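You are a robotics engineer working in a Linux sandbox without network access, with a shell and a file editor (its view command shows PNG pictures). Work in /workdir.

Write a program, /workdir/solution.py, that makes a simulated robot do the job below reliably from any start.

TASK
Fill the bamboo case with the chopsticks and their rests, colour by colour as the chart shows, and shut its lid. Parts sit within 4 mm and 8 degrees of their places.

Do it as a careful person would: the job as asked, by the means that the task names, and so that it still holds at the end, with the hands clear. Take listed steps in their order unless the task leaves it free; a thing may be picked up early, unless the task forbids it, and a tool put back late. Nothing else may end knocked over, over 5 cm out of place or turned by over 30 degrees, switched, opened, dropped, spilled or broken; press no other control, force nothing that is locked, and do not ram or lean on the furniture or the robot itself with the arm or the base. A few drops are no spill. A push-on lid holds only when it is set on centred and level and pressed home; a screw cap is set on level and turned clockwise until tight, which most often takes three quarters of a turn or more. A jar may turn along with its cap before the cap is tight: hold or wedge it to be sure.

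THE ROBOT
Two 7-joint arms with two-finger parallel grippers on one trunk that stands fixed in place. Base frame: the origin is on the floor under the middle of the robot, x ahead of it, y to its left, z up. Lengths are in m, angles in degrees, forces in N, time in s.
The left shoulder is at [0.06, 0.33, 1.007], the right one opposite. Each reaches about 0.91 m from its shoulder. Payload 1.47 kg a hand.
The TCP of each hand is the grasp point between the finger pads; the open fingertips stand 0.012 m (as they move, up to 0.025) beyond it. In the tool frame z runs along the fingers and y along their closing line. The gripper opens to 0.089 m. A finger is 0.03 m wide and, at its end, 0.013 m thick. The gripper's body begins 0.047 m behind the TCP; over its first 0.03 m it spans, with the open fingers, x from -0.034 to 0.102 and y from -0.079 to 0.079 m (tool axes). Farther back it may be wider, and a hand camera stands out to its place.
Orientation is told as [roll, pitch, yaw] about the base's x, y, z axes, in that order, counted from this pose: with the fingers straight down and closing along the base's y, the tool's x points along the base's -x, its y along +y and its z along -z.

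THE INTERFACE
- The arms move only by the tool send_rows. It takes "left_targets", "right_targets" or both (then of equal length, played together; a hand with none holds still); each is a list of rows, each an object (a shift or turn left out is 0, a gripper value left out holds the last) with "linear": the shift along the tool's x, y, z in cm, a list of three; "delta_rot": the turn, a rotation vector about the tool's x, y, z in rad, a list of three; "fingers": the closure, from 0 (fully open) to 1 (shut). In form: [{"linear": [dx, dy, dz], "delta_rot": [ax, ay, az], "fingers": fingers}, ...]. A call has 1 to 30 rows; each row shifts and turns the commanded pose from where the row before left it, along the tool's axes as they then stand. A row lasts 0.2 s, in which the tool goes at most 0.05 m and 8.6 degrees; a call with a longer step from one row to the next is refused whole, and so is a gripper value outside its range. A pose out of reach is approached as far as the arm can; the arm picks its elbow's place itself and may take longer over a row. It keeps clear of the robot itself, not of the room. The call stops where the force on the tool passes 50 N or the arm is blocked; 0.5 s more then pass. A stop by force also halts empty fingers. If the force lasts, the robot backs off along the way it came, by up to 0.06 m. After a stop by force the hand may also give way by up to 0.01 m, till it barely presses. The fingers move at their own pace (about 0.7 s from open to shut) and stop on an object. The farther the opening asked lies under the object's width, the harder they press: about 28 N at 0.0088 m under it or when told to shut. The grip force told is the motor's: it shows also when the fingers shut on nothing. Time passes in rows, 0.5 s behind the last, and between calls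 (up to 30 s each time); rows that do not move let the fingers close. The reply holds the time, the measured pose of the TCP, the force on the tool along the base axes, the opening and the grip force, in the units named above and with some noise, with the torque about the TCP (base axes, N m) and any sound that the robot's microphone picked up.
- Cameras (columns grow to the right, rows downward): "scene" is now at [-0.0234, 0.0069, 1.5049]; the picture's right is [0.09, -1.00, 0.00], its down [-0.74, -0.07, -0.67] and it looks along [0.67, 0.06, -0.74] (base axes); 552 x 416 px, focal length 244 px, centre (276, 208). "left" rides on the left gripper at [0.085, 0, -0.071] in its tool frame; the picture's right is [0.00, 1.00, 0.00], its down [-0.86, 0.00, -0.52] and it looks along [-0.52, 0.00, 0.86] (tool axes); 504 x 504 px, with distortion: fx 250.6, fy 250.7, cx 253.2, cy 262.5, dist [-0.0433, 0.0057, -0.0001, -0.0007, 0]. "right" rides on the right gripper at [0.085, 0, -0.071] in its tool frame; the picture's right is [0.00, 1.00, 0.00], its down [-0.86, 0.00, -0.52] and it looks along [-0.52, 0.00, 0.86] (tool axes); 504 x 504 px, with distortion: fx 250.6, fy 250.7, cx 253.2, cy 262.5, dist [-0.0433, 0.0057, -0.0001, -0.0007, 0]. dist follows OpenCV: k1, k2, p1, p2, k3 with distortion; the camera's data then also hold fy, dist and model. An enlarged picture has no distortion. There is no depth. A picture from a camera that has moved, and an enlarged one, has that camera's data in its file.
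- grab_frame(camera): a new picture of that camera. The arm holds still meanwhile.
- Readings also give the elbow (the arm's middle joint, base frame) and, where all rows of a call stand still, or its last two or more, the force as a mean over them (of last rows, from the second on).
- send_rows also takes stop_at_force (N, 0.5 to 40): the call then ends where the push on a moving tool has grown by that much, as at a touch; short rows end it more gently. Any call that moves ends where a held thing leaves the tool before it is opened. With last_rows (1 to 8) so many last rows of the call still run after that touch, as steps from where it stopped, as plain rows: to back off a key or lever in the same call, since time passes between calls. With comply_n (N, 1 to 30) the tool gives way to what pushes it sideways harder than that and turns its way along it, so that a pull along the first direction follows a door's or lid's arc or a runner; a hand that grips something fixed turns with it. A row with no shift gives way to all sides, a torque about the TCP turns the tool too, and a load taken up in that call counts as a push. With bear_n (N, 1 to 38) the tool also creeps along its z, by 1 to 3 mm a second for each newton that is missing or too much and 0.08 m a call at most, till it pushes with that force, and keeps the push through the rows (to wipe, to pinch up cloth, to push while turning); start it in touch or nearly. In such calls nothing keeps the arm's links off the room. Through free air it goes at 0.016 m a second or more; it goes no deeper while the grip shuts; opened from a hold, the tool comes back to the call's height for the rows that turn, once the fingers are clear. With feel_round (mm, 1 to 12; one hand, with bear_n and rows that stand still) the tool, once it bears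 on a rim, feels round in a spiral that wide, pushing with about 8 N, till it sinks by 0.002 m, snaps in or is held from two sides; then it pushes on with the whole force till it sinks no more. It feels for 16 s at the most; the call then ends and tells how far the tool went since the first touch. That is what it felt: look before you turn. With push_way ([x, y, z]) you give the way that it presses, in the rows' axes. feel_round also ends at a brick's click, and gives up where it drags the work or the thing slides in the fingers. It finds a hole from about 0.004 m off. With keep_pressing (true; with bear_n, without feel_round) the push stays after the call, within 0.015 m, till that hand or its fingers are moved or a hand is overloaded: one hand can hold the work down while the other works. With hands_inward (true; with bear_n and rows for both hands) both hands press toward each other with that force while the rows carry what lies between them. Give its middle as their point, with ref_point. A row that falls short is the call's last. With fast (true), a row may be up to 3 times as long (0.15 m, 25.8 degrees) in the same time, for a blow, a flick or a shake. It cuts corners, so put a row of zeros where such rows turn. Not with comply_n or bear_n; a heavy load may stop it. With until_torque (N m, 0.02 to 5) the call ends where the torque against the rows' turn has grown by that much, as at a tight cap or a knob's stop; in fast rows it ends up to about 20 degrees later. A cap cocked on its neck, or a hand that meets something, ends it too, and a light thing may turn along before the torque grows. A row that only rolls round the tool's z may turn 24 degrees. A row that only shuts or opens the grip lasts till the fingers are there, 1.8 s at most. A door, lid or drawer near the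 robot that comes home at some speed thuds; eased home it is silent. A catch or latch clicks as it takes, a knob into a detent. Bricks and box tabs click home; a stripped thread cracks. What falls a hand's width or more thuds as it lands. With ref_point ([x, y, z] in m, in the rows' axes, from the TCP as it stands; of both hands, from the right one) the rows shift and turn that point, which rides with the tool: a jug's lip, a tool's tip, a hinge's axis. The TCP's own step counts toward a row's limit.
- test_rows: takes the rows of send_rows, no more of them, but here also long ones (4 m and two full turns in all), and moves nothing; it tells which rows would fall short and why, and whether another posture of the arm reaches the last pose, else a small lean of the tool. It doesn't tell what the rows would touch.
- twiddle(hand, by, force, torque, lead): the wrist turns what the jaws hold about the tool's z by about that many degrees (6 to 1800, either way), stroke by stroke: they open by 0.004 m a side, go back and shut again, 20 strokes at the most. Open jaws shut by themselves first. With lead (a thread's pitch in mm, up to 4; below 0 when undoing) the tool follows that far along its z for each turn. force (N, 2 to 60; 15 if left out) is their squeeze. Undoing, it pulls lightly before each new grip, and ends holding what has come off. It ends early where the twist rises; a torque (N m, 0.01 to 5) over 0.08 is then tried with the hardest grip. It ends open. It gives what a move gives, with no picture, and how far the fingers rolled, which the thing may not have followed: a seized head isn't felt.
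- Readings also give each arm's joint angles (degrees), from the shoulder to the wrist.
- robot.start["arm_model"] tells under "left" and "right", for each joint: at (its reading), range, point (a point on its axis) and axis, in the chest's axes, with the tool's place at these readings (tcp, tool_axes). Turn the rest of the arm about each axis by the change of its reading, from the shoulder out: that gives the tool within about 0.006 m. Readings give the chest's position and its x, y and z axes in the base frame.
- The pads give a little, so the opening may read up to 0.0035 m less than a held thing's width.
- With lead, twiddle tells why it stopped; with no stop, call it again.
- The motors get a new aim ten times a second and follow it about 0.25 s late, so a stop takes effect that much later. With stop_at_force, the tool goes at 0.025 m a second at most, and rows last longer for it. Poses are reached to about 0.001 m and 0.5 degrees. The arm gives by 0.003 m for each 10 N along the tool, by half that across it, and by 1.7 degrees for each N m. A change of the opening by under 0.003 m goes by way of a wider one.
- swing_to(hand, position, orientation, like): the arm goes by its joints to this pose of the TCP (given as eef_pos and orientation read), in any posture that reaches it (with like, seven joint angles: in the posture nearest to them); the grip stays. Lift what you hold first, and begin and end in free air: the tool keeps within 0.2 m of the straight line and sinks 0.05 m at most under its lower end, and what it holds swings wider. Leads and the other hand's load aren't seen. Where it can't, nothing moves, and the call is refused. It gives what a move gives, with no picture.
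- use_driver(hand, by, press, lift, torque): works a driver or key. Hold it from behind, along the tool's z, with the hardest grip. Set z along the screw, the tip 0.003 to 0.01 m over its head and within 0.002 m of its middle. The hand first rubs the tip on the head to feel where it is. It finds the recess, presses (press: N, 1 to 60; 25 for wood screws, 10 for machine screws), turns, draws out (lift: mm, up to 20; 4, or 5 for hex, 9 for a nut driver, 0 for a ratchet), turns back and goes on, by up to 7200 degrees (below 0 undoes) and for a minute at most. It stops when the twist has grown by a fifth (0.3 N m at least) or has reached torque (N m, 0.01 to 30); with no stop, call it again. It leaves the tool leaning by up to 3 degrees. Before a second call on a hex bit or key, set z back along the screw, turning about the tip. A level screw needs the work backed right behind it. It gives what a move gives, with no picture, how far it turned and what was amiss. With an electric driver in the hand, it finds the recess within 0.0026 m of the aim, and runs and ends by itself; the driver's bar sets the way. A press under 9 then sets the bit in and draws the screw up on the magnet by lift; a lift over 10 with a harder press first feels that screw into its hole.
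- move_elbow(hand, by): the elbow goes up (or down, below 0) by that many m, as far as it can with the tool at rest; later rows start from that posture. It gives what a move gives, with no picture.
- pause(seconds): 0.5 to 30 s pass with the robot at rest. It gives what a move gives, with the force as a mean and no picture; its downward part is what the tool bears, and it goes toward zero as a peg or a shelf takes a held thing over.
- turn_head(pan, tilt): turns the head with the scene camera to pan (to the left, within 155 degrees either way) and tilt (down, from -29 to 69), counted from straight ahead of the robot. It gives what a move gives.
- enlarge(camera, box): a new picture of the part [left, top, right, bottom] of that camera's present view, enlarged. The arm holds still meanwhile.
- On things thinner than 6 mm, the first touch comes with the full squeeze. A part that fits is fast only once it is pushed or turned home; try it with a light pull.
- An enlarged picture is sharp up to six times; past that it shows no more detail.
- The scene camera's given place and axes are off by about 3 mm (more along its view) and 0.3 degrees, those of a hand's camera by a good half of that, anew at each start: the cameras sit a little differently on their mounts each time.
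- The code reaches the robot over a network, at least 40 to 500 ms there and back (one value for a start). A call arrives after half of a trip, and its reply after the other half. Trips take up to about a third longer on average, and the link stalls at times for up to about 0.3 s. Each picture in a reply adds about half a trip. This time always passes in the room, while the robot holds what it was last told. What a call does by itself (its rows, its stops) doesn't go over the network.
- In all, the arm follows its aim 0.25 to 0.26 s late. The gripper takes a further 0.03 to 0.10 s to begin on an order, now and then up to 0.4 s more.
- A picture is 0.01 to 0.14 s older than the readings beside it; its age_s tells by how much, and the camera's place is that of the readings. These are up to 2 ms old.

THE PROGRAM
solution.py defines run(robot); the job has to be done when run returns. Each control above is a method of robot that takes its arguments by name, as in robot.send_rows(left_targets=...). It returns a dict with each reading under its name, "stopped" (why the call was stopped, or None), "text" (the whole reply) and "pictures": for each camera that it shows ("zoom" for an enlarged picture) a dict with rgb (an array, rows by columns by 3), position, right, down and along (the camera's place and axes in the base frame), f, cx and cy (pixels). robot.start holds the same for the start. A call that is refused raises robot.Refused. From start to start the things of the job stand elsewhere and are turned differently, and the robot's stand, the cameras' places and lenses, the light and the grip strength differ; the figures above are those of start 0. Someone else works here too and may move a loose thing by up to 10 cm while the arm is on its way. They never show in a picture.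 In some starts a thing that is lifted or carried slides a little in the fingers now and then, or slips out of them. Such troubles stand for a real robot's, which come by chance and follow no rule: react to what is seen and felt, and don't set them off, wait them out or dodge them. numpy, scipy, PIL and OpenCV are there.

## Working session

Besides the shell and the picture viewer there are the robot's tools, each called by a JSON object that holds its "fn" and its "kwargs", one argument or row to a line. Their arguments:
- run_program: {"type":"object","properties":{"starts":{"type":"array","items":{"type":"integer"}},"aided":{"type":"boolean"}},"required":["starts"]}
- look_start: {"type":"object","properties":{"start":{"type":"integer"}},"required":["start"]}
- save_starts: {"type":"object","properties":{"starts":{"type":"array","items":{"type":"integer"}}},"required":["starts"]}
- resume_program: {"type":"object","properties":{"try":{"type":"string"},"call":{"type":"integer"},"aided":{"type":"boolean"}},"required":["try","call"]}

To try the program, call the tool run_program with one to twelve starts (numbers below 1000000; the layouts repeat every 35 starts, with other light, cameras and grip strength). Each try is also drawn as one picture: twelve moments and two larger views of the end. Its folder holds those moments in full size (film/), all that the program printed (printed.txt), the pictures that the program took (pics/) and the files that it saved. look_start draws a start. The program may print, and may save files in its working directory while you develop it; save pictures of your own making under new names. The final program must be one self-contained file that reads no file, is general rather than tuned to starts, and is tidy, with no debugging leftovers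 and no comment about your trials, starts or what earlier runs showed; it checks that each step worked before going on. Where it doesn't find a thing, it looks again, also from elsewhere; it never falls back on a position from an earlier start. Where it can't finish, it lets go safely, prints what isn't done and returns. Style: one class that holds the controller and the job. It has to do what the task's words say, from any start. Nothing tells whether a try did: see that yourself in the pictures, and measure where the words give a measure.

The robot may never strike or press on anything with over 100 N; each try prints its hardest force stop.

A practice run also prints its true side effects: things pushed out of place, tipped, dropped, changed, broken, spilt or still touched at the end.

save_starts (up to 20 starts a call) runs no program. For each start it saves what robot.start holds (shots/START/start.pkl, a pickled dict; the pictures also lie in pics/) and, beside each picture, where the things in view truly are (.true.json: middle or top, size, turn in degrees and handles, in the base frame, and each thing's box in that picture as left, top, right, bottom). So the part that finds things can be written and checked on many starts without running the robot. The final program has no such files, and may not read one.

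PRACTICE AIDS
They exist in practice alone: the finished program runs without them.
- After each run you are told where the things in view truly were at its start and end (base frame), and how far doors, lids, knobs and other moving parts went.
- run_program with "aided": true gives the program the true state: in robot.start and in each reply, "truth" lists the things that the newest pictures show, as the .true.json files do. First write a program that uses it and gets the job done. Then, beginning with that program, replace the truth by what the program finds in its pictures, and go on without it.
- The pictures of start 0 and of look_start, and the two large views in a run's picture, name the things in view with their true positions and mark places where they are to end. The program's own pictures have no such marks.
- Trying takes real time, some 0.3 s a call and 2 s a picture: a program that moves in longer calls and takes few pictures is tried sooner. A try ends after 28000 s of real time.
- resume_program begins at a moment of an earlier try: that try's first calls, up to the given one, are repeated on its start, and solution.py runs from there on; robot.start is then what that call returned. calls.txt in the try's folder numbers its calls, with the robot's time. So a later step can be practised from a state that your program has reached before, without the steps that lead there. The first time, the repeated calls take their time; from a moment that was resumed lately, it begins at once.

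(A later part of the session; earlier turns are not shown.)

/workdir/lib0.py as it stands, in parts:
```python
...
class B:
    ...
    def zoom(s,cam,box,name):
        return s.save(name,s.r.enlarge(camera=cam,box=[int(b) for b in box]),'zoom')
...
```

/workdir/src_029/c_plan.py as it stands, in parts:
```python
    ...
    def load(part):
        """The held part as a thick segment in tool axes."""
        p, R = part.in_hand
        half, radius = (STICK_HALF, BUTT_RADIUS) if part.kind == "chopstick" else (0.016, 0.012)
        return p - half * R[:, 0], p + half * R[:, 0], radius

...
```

{"fn": "run_program", "kwargs": {
  "starts": [2049,2035,2038,2046,2056,2064,2030,2036,2031,2032,2033,2034],
  "aided": true
}}

```text
start 2049: the program ran to its end; ended at 953 s after 585 calls; force stops 0; side effects: none; picture: runs/030_start2049/film.png
truly, at the start (base frame, m): bamboo case middle [0.545, 0.247, 0.753], turned -171.0 degrees; red chopstick rest middle [0.397, 0.007, 0.748], turned -30.0 degrees; red chopstick middle [0.6, 0.533, 0.758], turned 0.0 degrees; red chopstick middle [0.6, -0.035, 0.758], turned 180.0 degrees; yellow chopstick rest middle [0.428, 0.598, 0.748], turned -91.0 degrees; yellow chopstick middle [0.6, 0.477, 0.758], turned 0.0 degrees; yellow chopstick middle [0.6, -0.091, 0.758], turned 180.0 degrees; green chopstick rest middle [0.415, -0.106, 0.748], turned -161.0 degrees; green chopstick middle [0.6, 0.561, 0.758], turned 0.0 degrees; green chopstick middle [0.6, -0.063, 0.758], turned 180.0 degrees; blue chopstick rest middle [0.424, 0.507, 0.748], turned -127.0 degrees; blue chopstick middle [0.6, 0.449, 0.758], turned 0.0 degrees; blue chopstick middle [0.6, -0.007, 0.758], turned 180.0 degrees; black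 chopstick rest middle [0.407, -0.04, 0.748], turned -12.0 degrees; black chopstick middle [0.6, 0.505, 0.758], turned 0.0 degrees; black chopstick middle [0.6, 0.021, 0.758], turned 180.0 degrees
truly, at the end (base frame, m): bamboo case middle [0.545, 0.246, 0.753], turned -171.0 degrees; red chopstick rest middle [0.673, 0.189, 0.753], turned 10.0 degrees; red chopstick middle [0.525, 0.157, 0.758], turned -171.0 degrees; red chopstick middle [0.523, 0.173, 0.758], turned -171.0 degrees; yellow chopstick rest middle [0.666, 0.227, 0.753], turned -170.0 degrees; yellow chopstick middle [0.519, 0.195, 0.758], turned -170.0 degrees; yellow chopstick middle [0.516, 0.211, 0.758], turned -171.0 degrees; green chopstick rest middle [0.659, 0.265, 0.753], turned 10.0 degrees; green chopstick middle [0.514, 0.233, 0.758], turned -171.0 degrees; green chopstick middle [0.511, 0.248, 0.758], turned -171.0 degrees; blue chopstick rest middle [0.654, 0.303, 0.753], turned -171.0 degrees; blue chopstick middle [0.507, 0.269, 0.758], turned -171.0 degrees; blue chopstick middle [0.504, 0.285, 0.758], turned -170.0 degrees; black chopstick rest middle [0.647, 0.339, 0.753], turned 11.0 degrees; black chopstick middle [0.502, 0.307, 0.758], turned -171.0 degrees; black chopstick middle [0.499, 0.323, 0.758], turned -170.0 degrees
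Done: the case is packed and its lid is shut.

start 2035: the program ran to its end; ended at 902 s after 575 calls; force stops 0; side effects: none; picture: runs/030_start2035/film.png
truly, at the start (base frame, m): bamboo case middle [0.66, 0.266, 0.753], turned -9.0 degrees; red chopstick rest middle [0.525, 0.097, 0.748], turned 129.0 degrees; red chopstick middle [0.7, 0.533, 0.758], turned 0.0 degrees; red chopstick middle [0.7, -0.035, 0.758], turned 180.0 degrees; yellow chopstick rest middle [0.536, 0.604, 0.748], turned -136.0 degrees; yellow chopstick middle [0.7, 0.477, 0.758], turned 0.0 degrees; yellow chopstick middle [0.7, -0.091, 0.758], turned 180.0 degrees; green chopstick rest middle [0.549, 0.013, 0.748], turned -126.0 degrees; green chopstick middle [0.7, 0.561, 0.758], turned 0.0 degrees; green chopstick middle [0.7, -0.063, 0.758], turned 180.0 degrees; blue chopstick rest middle [0.525, 0.447, 0.748], turned 26.0 degrees; blue chopstick middle [0.7, 0.449, 0.758], turned 0.0 degrees; blue chopstick middle [0.7, -0.007, 0.758], turned 180.0 degrees; black chopstick rest middle [0.501, 0.019, 0.748], turned -76.0 degrees; black chopstick middle [0.7, 0.505, 0.758], turned 0.0 degrees; black chopstick middle [0.7, 0.021, 0.758], turned 180.0 degrees
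truly, at the end (base frame, m): bamboo case middle [0.657, 0.236, 0.753], turned -9.0 degrees; red chopstick rest middle [0.554, 0.33, 0.753], turned 171.0 degrees; red chopstick middle [0.7, 0.299, 0.758], turned -9.0 degrees; red chopstick middle [0.704, 0.313, 0.758], turned -9.0 degrees; yellow chopstick rest middle [0.547, 0.291, 0.753], turned 171.0 degrees; yellow chopstick middle [0.697, 0.276, 0.758], turned -9.0 degrees; yellow chopstick middle [0.696, 0.261, 0.758], turned -9.0 degrees; green chopstick rest middle [0.54, 0.256, 0.753], turned 171.0 degrees; green chopstick middle [0.689, 0.222, 0.758], turned -9.0 degrees; green chopstick middle [0.691, 0.239, 0.758], turned -9.0 degrees; blue chopstick rest middle [0.536, 0.217, 0.753], turned 170.0 degrees; blue chopstick middle [0.682, 0.186, 0.758], turned -9.0 degrees; blue chopstick middle [0.686, 0.201, 0.758], turned -10.0 degrees; black chopstick rest middle [0.529, 0.18, 0.753], turned 171.0 degrees; black chopstick middle [0.68, 0.163, 0.758], turned -9.0 degrees; black chopstick middle [0.677, 0.147, 0.758], turned -9.0 degrees
Done: the case is packed and its lid is shut.

start 2038: the program ran to its end; ended at 1270 s after 754 calls; force stops 0; side effects: none; picture: runs/030_start2038/film.png
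truly, at the start (base frame, m): bamboo case middle [0.72, 0.149, 0.753], turned -19.0 degrees; red chopstick rest middle [0.595, -0.116, 0.748], turned 127.0 degrees; red chopstick middle [0.75, 0.433, 0.758], turned 0.0 degrees; red chopstick middle [0.75, -0.135, 0.758], turned 180.0 degrees; yellow chopstick rest middle [0.596, 0.509, 0.748], turned -34.0 degrees; yellow chopstick middle [0.75, 0.377, 0.758], turned 0.0 degrees; yellow chopstick middle [0.75, -0.191, 0.758], turned 180.0 degrees; green chopstick rest middle [0.601, -0.188, 0.748], turned 55.0 degrees; green chopstick middle [0.75, 0.461, 0.758], turned 0.0 degrees; green chopstick middle [0.75, -0.163, 0.758], turned 180.0 degrees; blue chopstick rest middle [0.569, 0.359, 0.748], turned -100.0 degrees; blue chopstick middle [0.75, -0.107, 0.758], turned 180.0 degrees; black chopstick rest middle [0.533, -0.167, 0.748], turned 162.0 degrees; black chopstick middle [0.75, 0.405, 0.758], turned 0.0 degrees; black chopstick middle [0.75, -0.079, 0.758], turned 180.0 degrees; case lid middle [0.774, 0.304, 0.858], turned to 120.0 degrees (shut 0.0, open 120.0)
truly, at the end (base frame, m): bamboo case middle [0.708, 0.114, 0.753], turned -19.0 degrees; red chopstick rest middle [0.621, 0.224, 0.753], turned 161.0 degrees; red chopstick middle [0.762, 0.168, 0.758], turned -19.0 degrees; red chopstick middle [0.767, 0.183, 0.758], turned -19.0 degrees; yellow chopstick rest middle [0.609, 0.187, 0.753], turned -19.0 degrees; yellow chopstick middle [0.749, 0.132, 0.758], turned -19.0 degrees; yellow chopstick middle [0.755, 0.146, 0.758], turned -19.0 degrees; green chopstick rest middle [0.597, 0.151, 0.753], turned -18.0 degrees; green chopstick middle [0.737, 0.096, 0.758], turned -19.0 degrees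; green chopstick middle [0.741, 0.11, 0.758], turned -19.0 degrees; blue chopstick rest middle [0.584, 0.115, 0.753], turned 162.0 degrees; blue chopstick middle [0.725, 0.06, 0.758], turned -19.0 degrees; blue chopstick middle [0.729, 0.074, 0.758], turned -19.0 degrees; black chopstick rest middle [0.572, 0.079, 0.753], turned 161.0 degrees; black chopstick middle [0.717, 0.038, 0.758], turned -19.0 degrees; black chopstick middle [0.713, 0.023, 0.758], turned -19.0 degrees
truly, parts that move: case lid turns from 0 (shut) to 120 (open) degrees: 120 at the start, 120 to 120 on the way, 120 at the end
Done: the case is packed and its lid is shut.

start 2046: the program ran to its end; ended at 947 s after 521 calls; force stops 0; side effects: none; picture: runs/030_start2046/film.png
truly, at the start (base frame, m): bamboo case middle [0.556, 0.088, 0.753], turned -68.0 degrees; red chopstick rest middle [0.439, -0.169, 0.748], turned 127.0 degrees; red chopstick middle [0.6, 0.383, 0.758], turned 0.0 degrees; red chopstick middle [0.6, -0.185, 0.758], turned 180.0 degrees; yellow chopstick rest middle [0.419, 0.458, 0.748], turned -154.0 degrees; yellow chopstick middle [0.6, 0.327, 0.758], turned 0.0 degrees; yellow chopstick middle [0.6, -0.241, 0.758], turned 180.0 degrees; green chopstick rest middle [0.416, -0.251, 0.748], turned 87.0 degrees; green chopstick middle [0.6, 0.411, 0.758], turned 0.0 degrees; green chopstick middle [0.6, -0.213, 0.758], turned 180.0 degrees; blue chopstick rest middle [0.444, 0.318, 0.748], turned 93.0 degrees; blue chopstick middle [0.6, 0.299, 0.758], turned 0.0 degrees; blue chopstick middle [0.6, -0.157, 0.758], turned 180.0 degrees; black chopstick rest middle [0.378, -0.158, 0.748], turned -88.0 degrees; black chopstick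 middle [0.6, 0.355, 0.758], turned 0.0 degrees; black chopstick middle [0.6, -0.129, 0.758], turned 180.0 degrees
truly, at the end (base frame, m): bamboo case middle [0.558, 0.087, 0.753], turned -68.0 degrees; red chopstick rest middle [0.585, 0.225, 0.753], turned 112.0 degrees; red chopstick middle [0.635, 0.082, 0.758], turned -68.0 degrees; red chopstick middle [0.649, 0.088, 0.758], turned -68.0 degrees; yellow chopstick rest middle [0.55, 0.211, 0.753], turned 112.0 degrees; yellow chopstick middle [0.614, 0.074, 0.758], turned -68.0 degrees; yellow chopstick middle [0.599, 0.068, 0.758], turned -68.0 degrees; green chopstick rest middle [0.514, 0.197, 0.753], turned -68.0 degrees; green chopstick middle [0.579, 0.059, 0.758], turned -68.0 degrees; green chopstick middle [0.563, 0.055, 0.758], turned -68.0 degrees; blue chopstick rest middle [0.479, 0.18, 0.753], turned 112.0 degrees; blue chopstick middle [0.543, 0.045, 0.758], turned -68.0 degrees; blue chopstick middle [0.527, 0.04, 0.758], turned -68.0 degrees; black chopstick rest middle [0.443, 0.167, 0.753], turned -68.0 degrees; black chopstick middle [0.492, 0.026, 0.758], turned -68.0 degrees; black chopstick middle [0.507, 0.032, 0.758], turned -68.0 degrees
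Done: the case is packed and its lid is shut.

start 2056: the program ran to its end; ended at 979 s after 664 calls; force stops 0; side effects: none; picture: runs/030_start2056/film.png
truly, at the start (base frame, m): bamboo case middle [0.67, 0.05, 0.753], turned -13.0 degrees; red chopstick rest middle [0.514, -0.139, 0.748], turned 126.0 degrees; red chopstick middle [0.7, 0.383, 0.758], turned 0.0 degrees; red chopstick middle [0.7, -0.185, 0.758], turned 180.0 degrees; yellow chopstick rest middle [0.54, 0.409, 0.748], turned 159.0 degrees; yellow chopstick middle [0.7, 0.327, 0.758], turned 0.0 degrees; yellow chopstick middle [0.7, -0.241, 0.758], turned 180.0 degrees; green chopstick rest middle [0.459, -0.158, 0.748], turned -103.0 degrees; green chopstick middle [0.7, 0.411, 0.758], turned 0.0 degrees; green chopstick middle [0.7, -0.213, 0.758], turned 180.0 degrees; blue chopstick rest middle [0.537, 0.234, 0.748], turned -126.0 degrees; blue chopstick middle [0.7, 0.299, 0.758], turned 0.0 degrees; blue chopstick middle [0.7, -0.157, 0.758], turned 180.0 degrees; black chopstick rest middle [0.504, -0.228, 0.748], turned 12.0 degrees; black chopstick middle [0.7, 0.355, 0.758], turned 0.0 degrees; black chopstick middle [0.7, -0.129, 0.758], turned 180.0 degrees
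truly, at the end (base frame, m): bamboo case middle [0.671, 0.051, 0.753], turned -13.0 degrees; red chopstick rest middle [0.574, 0.152, 0.753], turned 167.0 degrees; red chopstick middle [0.719, 0.11, 0.758], turned -13.0 degrees; red chopstick middle [0.723, 0.125, 0.758], turned -13.0 degrees; yellow chopstick rest middle [0.565, 0.114, 0.753], turned 167.0 degrees; yellow chopstick middle [0.71, 0.073, 0.758], turned -13.0 degrees; yellow chopstick middle [0.712, 0.089, 0.758], turned -13.0 degrees; green chopstick rest middle [0.556, 0.077, 0.753], turned -12.0 degrees; green chopstick middle [0.701, 0.036, 0.758], turned -13.0 degrees; green chopstick middle [0.704, 0.052, 0.758], turned -13.0 degrees; blue chopstick rest middle [0.547, 0.04, 0.753], turned -13.0 degrees; blue chopstick middle [0.696, 0.014, 0.758], turned -13.0 degrees; blue chopstick middle [0.693, -0.001, 0.758], turned -13.0 degrees; black chopstick rest middle [0.54, 0.003, 0.753], turned -13.0 degrees; black chopstick middle [0.688, -0.024, 0.758], turned -13.0 degrees; black chopstick middle [0.682, -0.039, 0.758], turned -13.0 degrees
Done: the case is packed and its lid is shut.

start 2064: the program ran to its end; ended at 927 s after 576 calls; force stops 0; side effects: none; picture: runs/030_start2064/film.png
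truly, at the start (base frame, m): bamboo case middle [0.683, 0.223, 0.753], turned -6.0 degrees; red chopstick rest middle [0.538, 0.047, 0.748], turned 155.0 degrees; red chopstick middle [0.7, 0.483, 0.758], turned 0.0 degrees; red chopstick middle [0.7, -0.085, 0.758], turned 180.0 degrees; yellow chopstick rest middle [0.519, 0.47, 0.748], turned -12.0 degrees; yellow chopstick middle [0.7, 0.427, 0.758], turned 0.0 degrees; yellow chopstick middle [0.7, -0.141, 0.758], turned 180.0 degrees; green chopstick rest middle [0.549, -0.101, 0.748], turned 170.0 degrees; green chopstick middle [0.7, 0.511, 0.758], turned 0.0 degrees; green chopstick middle [0.7, -0.113, 0.758], turned 180.0 degrees; blue chopstick rest middle [0.499, 0.403, 0.748], turned 113.0 degrees; blue chopstick middle [0.7, 0.399, 0.758], turned 0.0 degrees; blue chopstick middle [0.7, -0.057, 0.758], turned 180.0 degrees; black chopstick rest middle [0.48, -0.121, 0.748], turned -10.0 degrees; black chopstick middle [0.7, 0.455, 0.758], turned 0.0 degrees; black chopstick middle [0.7, -0.029, 0.758], turned 180.0 degrees
truly, at the end (base frame, m): bamboo case middle [0.68, 0.189, 0.753], turned -6.0 degrees; red chopstick rest middle [0.571, 0.277, 0.753], turned 174.0 degrees; red chopstick middle [0.721, 0.253, 0.758], turned -6.0 degrees; red chopstick middle [0.723, 0.27, 0.758], turned -6.0 degrees; yellow chopstick rest middle [0.568, 0.238, 0.753], turned 174.0 degrees; yellow chopstick middle [0.717, 0.217, 0.758], turned -6.0 degrees; yellow chopstick middle [0.719, 0.233, 0.758], turned -6.0 degrees; green chopstick rest middle [0.563, 0.201, 0.753], turned 174.0 degrees; green chopstick middle [0.713, 0.178, 0.758], turned -6.0 degrees; green chopstick middle [0.715, 0.194, 0.758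], turned -6.0 degrees; blue chopstick rest middle [0.561, 0.163, 0.753], turned -6.0 degrees; blue chopstick middle [0.709, 0.141, 0.758], turned -6.0 degrees; blue chopstick middle [0.711, 0.155, 0.758], turned -6.0 degrees; black chopstick rest middle [0.555, 0.125, 0.753], turned -6.0 degrees; black chopstick middle [0.707, 0.118, 0.758], turned -6.0 degrees; black chopstick middle [0.706, 0.102, 0.758], turned -6.0 degrees
Done: the case is packed and its lid is shut.

start 2030: the program ran to its end; ended at 993 s after 556 calls; force stops 0; side effects: none; picture: runs/030_start2030/film.png
truly, at the start (base frame, m): bamboo case middle [0.703, 0.061, 0.753], turned -87.0 degrees; red chopstick rest middle [0.557, -0.047, 0.748], turned -106.0 degrees; red chopstick middle [0.75, 0.383, 0.758], turned 0.0 degrees; red chopstick middle [0.75, -0.185, 0.758], turned 180.0 degrees; yellow chopstick rest middle [0.555, 0.436, 0.748], turned -54.0 degrees; yellow chopstick middle [0.75, 0.327, 0.758], turned 0.0 degrees; yellow chopstick middle [0.75, -0.241, 0.758], turned 180.0 degrees; green chopstick rest middle [0.593, -0.237, 0.748], turned 13.0 degrees; green chopstick middle [0.75, 0.411, 0.758], turned 0.0 degrees; green chopstick middle [0.75, -0.213, 0.758], turned 180.0 degrees; blue chopstick rest middle [0.57, 0.343, 0.748], turned 65.0 degrees; blue chopstick middle [0.75, 0.299, 0.758], turned 0.0 degrees; blue chopstick middle [0.75, -0.157, 0.758], turned 180.0 degrees; black chopstick rest middle [0.538, -0.154, 0.748], turned 107.0 degrees; black chopstick middle [0.75, 0.355, 0.758], turned 0.0 degrees; black chopstick middle [0.75, -0.129, 0.758], turned 180.0 degrees
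truly, at the end (base frame, m): bamboo case middle [0.702, 0.06, 0.753], turned -87.0 degrees; red chopstick rest middle [0.772, 0.181, 0.753], turned 94.0 degrees; red chopstick middle [0.772, 0.029, 0.758], turned -87.0 degrees; red chopstick middle [0.787, 0.032, 0.758], turned -87.0 degrees; yellow chopstick rest middle [0.733, 0.178, 0.753], turned -87.0 degrees; yellow chopstick middle [0.735, 0.028, 0.758], turned -87.0 degrees; yellow chopstick middle [0.751, 0.03, 0.758], turned -87.0 degrees; green chopstick rest middle [0.695, 0.176, 0.753], turned 93.0 degrees; green chopstick middle [0.713, 0.027, 0.758], turned -87.0 degrees; green chopstick middle [0.697, 0.027, 0.758], turned -87.0 degrees; blue chopstick rest middle [0.658, 0.176, 0.753], turned -87.0 degrees; blue chopstick middle [0.674, 0.025, 0.758], turned -87.0 degrees; blue chopstick middle [0.659, 0.025, 0.758], turned -87.0 degrees; black chopstick rest middle [0.621, 0.172, 0.753], turned 93.0 degrees; black chopstick middle [0.635, 0.023, 0.758], turned -87.0 degrees; black chopstick middle [0.619, 0.023, 0.758], turned -87.0 degrees
Done: the case is packed and its lid is shut.

start 2036: the program ran to its end; ended at 968 s after 532 calls; force stops 0; side effects: none; picture: runs/030_start2036/film.png
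truly, at the start (base frame, m): bamboo case middle [0.707, 0.041, 0.753], turned -91.0 degrees; red chopstick rest middle [0.556, -0.147, 0.748], turned -179.0 degrees; red chopstick middle [0.75, 0.333, 0.758], turned 0.0 degrees; red chopstick middle [0.75, -0.235, 0.758], turned 180.0 degrees; yellow chopstick rest middle [0.543, 0.381, 0.748], turned 124.0 degrees; yellow chopstick middle [0.75, 0.277, 0.758], turned 0.0 degrees; yellow chopstick middle [0.75, -0.291, 0.758], turned 180.0 degrees; green chopstick rest middle [0.544, -0.282, 0.748], turned 29.0 degrees; green chopstick middle [0.75, 0.361, 0.758], turned 0.0 degrees; green chopstick middle [0.75, -0.263, 0.758], turned 180.0 degrees; blue chopstick rest middle [0.528, 0.188, 0.748], turned -95.0 degrees; blue chopstick middle [0.75, 0.249, 0.758], turned 0.0 degrees; blue chopstick middle [0.75, -0.207, 0.758], turned 180.0 degrees; black chopstick rest middle [0.582, -0.215, 0.748], turned -16.0 degrees; black chopstick middle [0.75, 0.305, 0.758], turned 0.0 degrees; black chopstick middle [0.75, -0.179, 0.758], turned 180.0 degrees
truly, at the end (base frame, m): bamboo case middle [0.705, 0.042, 0.753], turned -91.0 degrees; red chopstick rest middle [0.784, 0.157, 0.753], turned 90.0 degrees; red chopstick middle [0.788, 0.008, 0.758], turned -92.0 degrees; red chopstick middle [0.772, 0.008, 0.758], turned -91.0 degrees; yellow chopstick rest middle [0.745, 0.157, 0.753], turned 89.0 degrees; yellow chopstick middle [0.751, 0.007, 0.758], turned -91.0 degrees; yellow chopstick middle [0.735, 0.008, 0.758], turned -91.0 degrees; green chopstick rest middle [0.708, 0.159, 0.753], turned -94.0 degrees; green chopstick middle [0.713, 0.008, 0.758], turned -91.0 degrees; green chopstick middle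 [0.697, 0.011, 0.758], turned -91.0 degrees; blue chopstick rest middle [0.669, 0.16, 0.753], turned -91.0 degrees; blue chopstick middle [0.674, 0.008, 0.758], turned -92.0 degrees; blue chopstick middle [0.659, 0.009, 0.758], turned -91.0 degrees; black chopstick rest middle [0.632, 0.16, 0.753], turned -91.0 degrees; black chopstick middle [0.636, 0.011, 0.758], turned -91.0 degrees; black chopstick middle [0.62, 0.012, 0.758], turned -91.0 degrees
Done: the case is packed and its lid is shut.

start 2031: the program ran to its end; ended at 913 s after 539 calls; force stops 0; side effects: none; picture: runs/030_start2031/film.png
truly, at the start (base frame, m): bamboo case middle [0.638, 0.108, 0.753], turned -97.0 degrees; red chopstick rest middle [0.498, -0.097, 0.748], turned -32.0 degrees; red chopstick middle [0.7, 0.383, 0.758], turned 0.0 degrees; red chopstick middle [0.7, -0.185, 0.758], turned 180.0 degrees; yellow chopstick rest middle [0.565, 0.453, 0.748], turned 9.0 degrees; yellow chopstick middle [0.7, 0.327, 0.758], turned 0.0 degrees; yellow chopstick middle [0.7, -0.241, 0.758], turned 180.0 degrees; green chopstick rest middle [0.535, -0.227, 0.748], turned 25.0 degrees; green chopstick middle [0.7, 0.411, 0.758], turned 0.0 degrees; green chopstick middle [0.7, -0.213, 0.758], turned 180.0 degrees; blue chopstick rest middle [0.504, 0.368, 0.748], turned -52.0 degrees; blue chopstick middle [0.7, 0.299, 0.758], turned 0.0 degrees; blue chopstick middle [0.7, -0.157, 0.758], turned 180.0 degrees; black chopstick rest middle [0.548, -0.133, 0.748], turned -88.0 degrees; black chopstick middle [0.7, 0.355, 0.758], turned 0.0 degrees; black chopstick middle [0.7, -0.129, 0.758], turned 180.0 degrees
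truly, at the end (base frame, m): bamboo case middle [0.64, 0.107, 0.753], turned -97.0 degrees; red chopstick rest middle [0.729, 0.213, 0.753], turned 83.0 degrees; red chopstick middle [0.72, 0.065, 0.758], turned -97.0 degrees; red chopstick middle [0.704, 0.065, 0.758], turned -97.0 degrees; yellow chopstick rest middle [0.692, 0.22, 0.753], turned -97.0 degrees; yellow chopstick middle [0.666, 0.071, 0.758], turned -97.0 degrees; yellow chopstick middle [0.682, 0.068, 0.758], turned -97.0 degrees; green chopstick rest middle [0.654, 0.222, 0.753], turned 84.0 degrees; green chopstick middle [0.629, 0.076, 0.758], turned -97.0 degrees; green chopstick middle [0.644, 0.073, 0.758], turned -97.0 degrees; blue chopstick rest middle [0.616, 0.229, 0.753], turned 83.0 degrees; blue chopstick middle [0.606, 0.078, 0.758], turned -97.0 degrees; blue chopstick middle [0.59, 0.079, 0.758], turned -97.0 degrees; black chopstick rest middle [0.579, 0.232, 0.753], turned 83.0 degrees; black chopstick middle [0.567, 0.083, 0.758], turned -97.0 degrees; black chopstick middle [0.552, 0.083, 0.758], turned -97.0 degrees
Done: the case is packed and its lid is shut.

start 2032: the program ran to its end; ended at 928 s after 562 calls; force stops 0; side effects: none; picture: runs/030_start2032/film.png
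truly, at the start (base frame, m): bamboo case middle [0.651, 0.053, 0.753], turned -100.0 degrees; red chopstick rest middle [0.482, -0.158, 0.748], turned -19.0 degrees; red chopstick middle [0.7, 0.333, 0.758], turned 0.0 degrees; red chopstick middle [0.7, -0.235, 0.758], turned 180.0 degrees; yellow chopstick rest middle [0.5, 0.355, 0.748], turned 156.0 degrees; yellow chopstick middle [0.7, 0.277, 0.758], turned 0.0 degrees; yellow chopstick middle [0.7, -0.291, 0.758], turned 180.0 degrees; green chopstick rest middle [0.491, -0.303, 0.748], turned -175.0 degrees; green chopstick middle [0.7, 0.361, 0.758], turned 0.0 degrees; green chopstick middle [0.7, -0.263, 0.758], turned 180.0 degrees; blue chopstick rest middle [0.509, 0.273, 0.748], turned 65.0 degrees; blue chopstick middle [0.7, 0.249, 0.758], turned 0.0 degrees; blue chopstick middle [0.7, -0.207, 0.758], turned 180.0 degrees; black chopstick rest middle [0.498, -0.253, 0.748], turned 7.0 degrees; black chopstick middle [0.7, 0.305, 0.758], turned 0.0 degrees; black chopstick middle [0.7, -0.179, 0.758], turned 180.0 degrees
truly, at the end (base frame, m): bamboo case middle [0.653, 0.053, 0.753], turned -99.0 degrees; red chopstick rest middle [0.748, 0.156, 0.753], turned 81.0 degrees; red chopstick middle [0.73, 0.007, 0.758], turned -99.0 degrees; red chopstick middle [0.714, 0.008, 0.758], turned -99.0 degrees; yellow chopstick rest middle [0.71, 0.162, 0.753], turned -99.0 degrees; yellow chopstick middle [0.677, 0.016, 0.758], turned -100.0 degrees; yellow chopstick middle [0.693, 0.012, 0.758], turned -99.0 degrees; green chopstick rest middle [0.673, 0.168, 0.753], turned 80.0 degrees; green chopstick middle [0.64, 0.022, 0.758], turned -99.0 degrees; green chopstick middle [0.656, 0.017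, 0.758], turned -99.0 degrees; blue chopstick rest middle [0.635, 0.175, 0.753], turned -99.0 degrees; blue chopstick middle [0.619, 0.026, 0.758], turned -99.0 degrees; blue chopstick middle [0.602, 0.027, 0.758], turned -100.0 degrees; black chopstick rest middle [0.598, 0.182, 0.753], turned -99.0 degrees; black chopstick middle [0.58, 0.032, 0.758], turned -99.0 degrees; black chopstick middle [0.564, 0.034, 0.758], turned -100.0 degrees
Done: the case is packed and its lid is shut.

start 2033: the program ran to its end; ended at 1091 s after 620 calls; force stops 0; side effects: none; picture: runs/030_start2033/film.png
truly, at the start (base frame, m): bamboo case middle [0.595, 0.133, 0.753], turned -90.0 degrees; red chopstick rest middle [0.504, -0.101, 0.748], turned -62.0 degrees; red chopstick middle [0.7, 0.433, 0.758], turned 0.0 degrees; red chopstick middle [0.7, -0.135, 0.758], turned 180.0 degrees; yellow chopstick rest middle [0.529, 0.499, 0.748], turned -113.0 degrees; yellow chopstick middle [0.7, 0.377, 0.758], turned 0.0 degrees; yellow chopstick middle [0.7, -0.191, 0.758], turned 180.0 degrees; green chopstick rest middle [0.494, -0.173, 0.748], turned 37.0 degrees; green chopstick middle [0.7, 0.461, 0.758], turned 0.0 degrees; green chopstick middle [0.7, -0.163, 0.758], turned 180.0 degrees; blue chopstick rest middle [0.49, 0.345, 0.748], turned 36.0 degrees; blue chopstick middle [0.7, 0.349, 0.758], turned 0.0 degrees; blue chopstick middle [0.7, -0.107, 0.758], turned 180.0 degrees; black chopstick rest middle [0.558, -0.129, 0.748], turned -81.0 degrees; black chopstick middle [0.7, 0.405, 0.758], turned 0.0 degrees; black chopstick middle [0.7, -0.079, 0.758], turned 180.0 degrees
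truly, at the end (base frame, m): bamboo case middle [0.596, 0.132, 0.753], turned -89.0 degrees; red chopstick rest middle [0.671, 0.249, 0.753], turned 91.0 degrees; red chopstick middle [0.679, 0.099, 0.758], turned -89.0 degrees; red chopstick middle [0.664, 0.098, 0.758], turned -89.0 degrees; yellow chopstick rest middle [0.632, 0.249, 0.753], turned -89.0 degrees; yellow chopstick middle [0.627, 0.098, 0.758], turned -89.0 degrees; yellow chopstick middle [0.642, 0.099, 0.758], turned -89.0 degrees; green chopstick rest middle [0.595, 0.25, 0.753], turned -89.0 degrees; green chopstick middle [0.589, 0.098, 0.758], turned -89.0 degrees; green chopstick middle [0.605, 0.098, 0.758], turned -89.0 degrees; blue chopstick rest middle [0.557, 0.247, 0.753], turned -89.0 degrees; blue chopstick middle [0.551, 0.098, 0.758], turned -89.0 degrees; blue chopstick middle [0.566, 0.097, 0.758], turned -89.0 degrees; black chopstick rest middle [0.518, 0.247, 0.753], turned 91.0 degrees; black chopstick middle [0.527, 0.098, 0.758], turned -89.0 degrees; black chopstick middle [0.512, 0.097, 0.758], turned -89.0 degrees
Done: the case is packed and its lid is shut.

start 2034: the program ran to its end; ended at 779 s after 538 calls; force stops 0; side effects: none; picture: runs/030_start2034/film.png
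truly, at the start (base frame, m): bamboo case middle [0.617, 0.17, 0.753], turned -92.0 degrees; red chopstick rest middle [0.472, -0.054, 0.748], turned 27.0 degrees; red chopstick middle [0.7, 0.433, 0.758], turned 0.0 degrees; red chopstick middle [0.7, -0.135, 0.758], turned 180.0 degrees; yellow chopstick rest middle [0.512, 0.496, 0.748], turned 75.0 degrees; yellow chopstick middle [0.7, 0.377, 0.758], turned 0.0 degrees; yellow chopstick middle [0.7, -0.191, 0.758], turned 180.0 degrees; green chopstick rest middle [0.469, -0.162, 0.748], turned 39.0 degrees; green chopstick middle [0.7, 0.461, 0.758], turned 0.0 degrees; green chopstick middle [0.7, -0.163, 0.758], turned 180.0 degrees; blue chopstick rest middle [0.472, 0.365, 0.748], turned -89.0 degrees; blue chopstick middle [0.7, 0.349, 0.758], turned 0.0 degrees; blue chopstick middle [0.7, -0.107, 0.758], turned 180.0 degrees; black chopstick rest middle [0.539, -0.165, 0.748], turned -35.0 degrees; black chopstick middle [0.7, 0.405, 0.758], turned 0.0 degrees; black chopstick middle [0.7, -0.079, 0.758], turned 180.0 degrees
truly, at the end (base frame, m): bamboo case middle [0.617, 0.17, 0.753], turned -92.0 degrees; red chopstick rest middle [0.696, 0.283, 0.753], turned -92.0 degrees; red chopstick middle [0.684, 0.133, 0.758], turned -92.0 degrees; red chopstick middle [0.7, 0.135, 0.758], turned -92.0 degrees; yellow chopstick rest middle [0.657, 0.285, 0.753], turned -92.0 degrees; yellow chopstick middle [0.646, 0.135, 0.758], turned -92.0 degrees; yellow chopstick middle [0.662, 0.135, 0.758], turned -92.0 degrees; green chopstick rest middle [0.619, 0.287, 0.753], turned 88.0 degrees; green chopstick middle [0.608, 0.136, 0.758], turned -92.0 degrees; green chopstick middle [0.623, 0.136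, 0.758], turned -92.0 degrees; blue chopstick rest middle [0.581, 0.287, 0.753], turned -92.0 degrees; blue chopstick middle [0.57, 0.137, 0.758], turned -92.0 degrees; blue chopstick middle [0.585, 0.138, 0.758], turned -92.0 degrees; black chopstick rest middle [0.545, 0.288, 0.753], turned -92.0 degrees; black chopstick middle [0.547, 0.137, 0.758], turned -92.0 degrees; black chopstick middle [0.531, 0.14, 0.758], turned -92.0 degrees
Done: the case is packed and its lid is shut.
```

```bash
cd /workdir; python sm.py 030; tail -22 runs/030_start2038/log.txt | cut -c1-200; cat ends.py; python ends.py 030
```

```text
2030 END 1256 again:greenr/stop
2031 END 1179 CLOSER feel:blackr-0.076
2032 END 1169 feel:redr0.076 feel:greenr0.000 feel:blackr-0.076
2033 END 1408 CLOSER*2 MOVED?:redc0.068 again:redc feel:redr0.076 again:yellowr MOVED?:yellowr0.038 again:yellowr MOVED?:yellowr0.038 again:yellowr MOVED?:greenc0.008 again:greenc feel:blackr-0.076 SOUND
2034 END 1064 CLOSER
2035 END 1254 feel:greenr0.000 CLOSER ROOM feel:bluec-0.030 REGAIN again:bluer/stop SOUND
2036 END 1142 feel:greenr0.000
2038 END 1544 again:redc/stop again:yellowc/stop HIGH:greenc0.008 again:greenc/stop CLOSER ROLL again:greenr CLOSER MIRAGE SEARCH CLOSER ROLL again:greenr again:bluec/stop CLOSER ROOM feel:bluec-0.030 REGAIN again:blackc/stop SOUND
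2046 END 1179 
2049 END 1266 again:redr/stop again:blackr/stop
2056 END 1312 HIGH:redc0.084 again:redc again:yellowc HIGH:greenc0.008 again:greenc HIGH:bluec-0.046 again:bluec again:bluer/stop
2064 END 1287 feel:yellowr0.038 again:greenc/stop CLOSER ROOM feel:bluec-0.030 REGAIN feel:bluer-0.038
  inspect yellow rest 1.00 [-0.5 -0.5 -0.7] [-0. -0.  0.] TRUE-est [ 0.7 -0.5 -0.5] yaw -0.0 tilt 0 z [0.745, 0.762]
  inspect green chopstick 1.00 [ 0.2 -0.9  1.1] [-0.   0.5 -0. ] TRUE-est [ 0.9 -0.5  0.5] yaw -0.0 tilt 0 z [0.754, 0.761]
  inspect green chopstick 1.00 [0.8 0.7 0.8] [0.  0.5 0. ] TRUE-est [1.7 1.  0.5] yaw -0.0 tilt 45 z [0.753, 0.763]
  inspect green rest 0.88 [-0.6 -1.  -0.5] [-0.  -0.   1.7] TRUE-est [-0.2  0.2 -0.5] yaw 1.0 tilt 0 z [0.745, 0.762]
  inspect blue chopstick 1.00 [ 0.4 -0.7  1. ] [-0.   0.5 -0.2] TRUE-est [ 1.3 -0.4  0.5] yaw -0.0 tilt 0 z [0.754, 0.761]
  inspect blue chopstick 1.00 [1.  0.5 0.7] [0.  0.4 0.1] TRUE-est [2.1 1.1 0.5] yaw -0.0 tilt 45 z [0.753, 0.763]
  inspect blue rest 0.93 [-1.2 -1.2 -0.3] [ 0. -0.  1.] TRUE-est [-0.8 -0.1 -0.5] yaw 1.0 tilt 0 z [0.745, 0.762]
  inspect black chopstick 0.94 [ 1.8 -0.1  0.8] [ 0.   0.7 -0.7] TRUE-est [2.4 1.1 0.5] yaw -1.0 tilt 45 z [0.753, 0.763]
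  inspect black chopstick 0.92 [ 1.  -0.7  1.1] [-0.   0.6 -0.2] TRUE-est [ 1.6 -0.3  0.5] yaw -0.0 tilt 14 z [0.754, 0.762]
  inspect black rest 0.84 [ 0.4 -1.1  0.3] [ 0.  -0.  -0.3] TRUE-est [ 0.8 -0.7 -0.5] yaw -0.0 tilt 0 z [0.745, 0.762]
lid namespace(hand='left', side=-1, facing=1, radius=0.18, slant=0, skew=0, last_skew=-30, cost=0.5625)
    swung [-14.4, 8.6, -2.9, 88.3, 0.6, 83.0, -17.4] -0.000 None
  in None [-0.6, 0.5, -0.8]
  arc 1 [-0.3 -0.1 -0.3] None [-0.4, 0.5, -0.5] 0.0132
  arc 12 [ 0.4  0.  -0.7] None [-0.3, -0.1, -0.8] 0.021
  arc 6 [-0.3 -0.2  1. ] None [-1.9, 0.0, -1.4] 0.0279
  arc 3 [-0.2  1.2 -0.4] None [-1.7, 1.1, -1.2] 0.0358
  arc 7 [-0.  -0.9 -0.3] None [-0.6, 1.3, -1.3] 0.0429
    SOUND ['heard: thud']
  out True [-0.1, -0.3, 0.3]
  shut? 0.96 [  1.3 107.   27.6] [0.4 0.  0.1]
END 1544
import sys,glob,cv2,numpy as np
o=[]
for d in sorted(glob.glob(f'runs/{sys.argv[1]}_start*')):
    im=cv2.imread(sorted(glob.glob(d+'/film/*.png'))[-1]); h,w=im.shape[:2]
    im=cv2.resize(im[int(h*.2):int(h*.7),int(w*.25):int(w*.8)],(400,272),interpolation=cv2.INTER_CUBIC); cv2.putText(im,d.split('start')[1],(4,16),0,0.6,(0,255,255),2); o.append(im)
while len(o)%4: o.append(o[0]*0)
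cv2.imwrite('m.png',np.vstack([np.hstack(o[i:i+4]) for i in range(0,len(o),4)]))
```

View /workdir/runs/030_start2038/film.png

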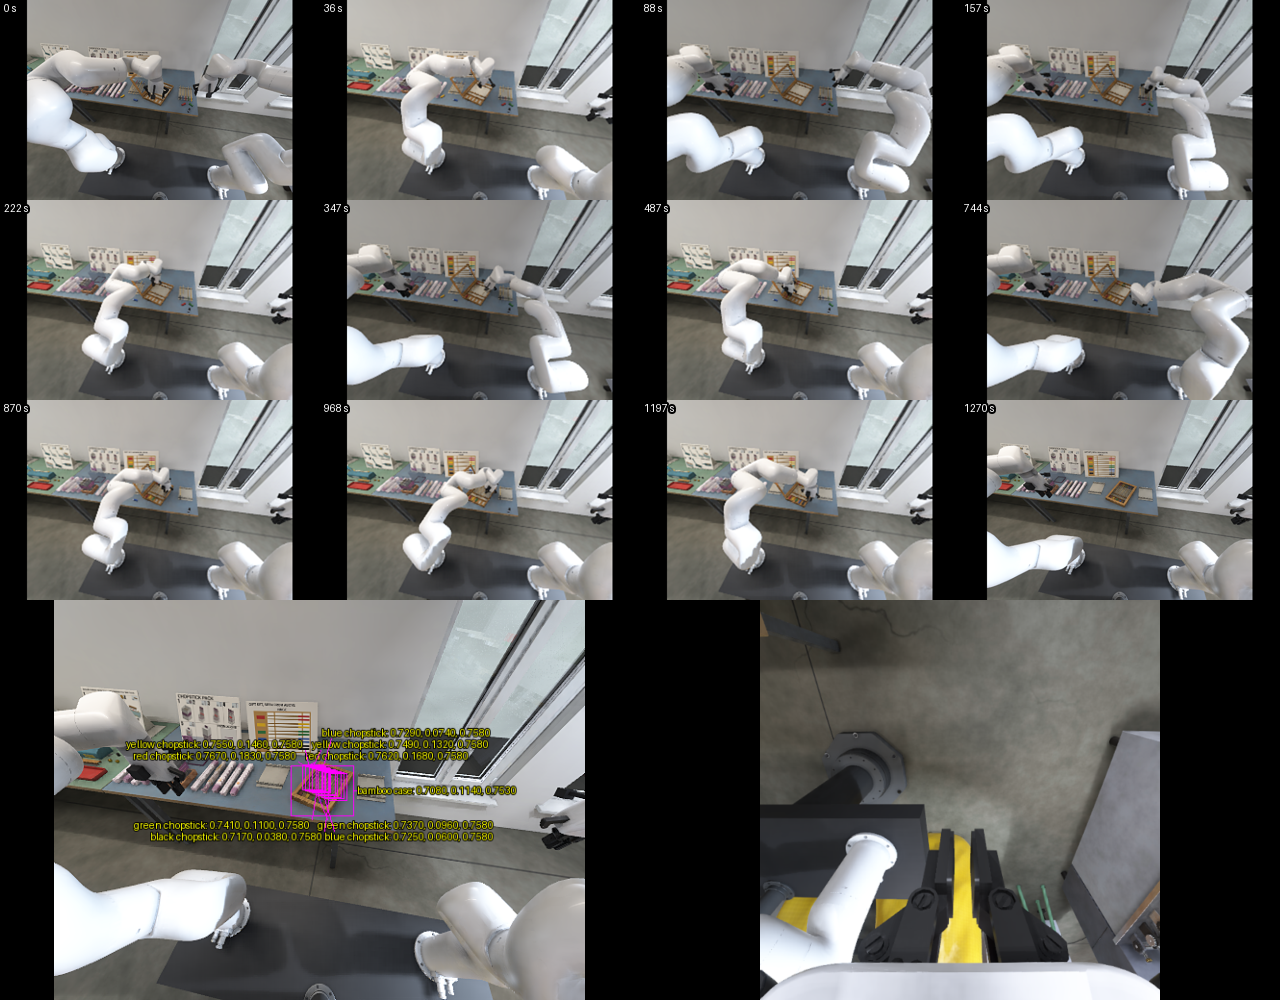

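```bash
cd /workdir && python - <<'EOF'
import glob,cv2,numpy as np
fs=sorted(glob.glob('runs/030_start2038/pics/*zoom.png'),key=lambda f:int(f.split('/')[-1].split('_')[0]))
print(fs[-4:])
a=cv2.imread('m.png'); z=[cv2.resize(cv2.imread(f),(800,603)) for f in fs[-2:]]
cv2.imwrite('m.png',np.vstack([a,np.hstack(z)]))
EOF
python - <<'EOF'
import pickle
f=open('/workdir/runs/030_start2038/dump.pkl','rb'); D=[]
while True:
    try: D.append(pickle.load(f))
    except EOFError: break
print([(d['n'],[ (t['name'],t.get('centre'),{k:v for k,v in t.items() if k not in('name','centre','box','size')}) for t in d['things'] if 'lid' in t['name']]) for d in D if any('lid' in t['name'] for t in d['things'])][-2:],len(D))
EOF
```

```text
['runs/030_start2038/pics/592_zoom.png', 'runs/030_start2038/pics/593_zoom.png', 'runs/030_start2038/pics/809_zoom.png', 'runs/030_start2038/pics/810_zoom.png']
[] 133
```

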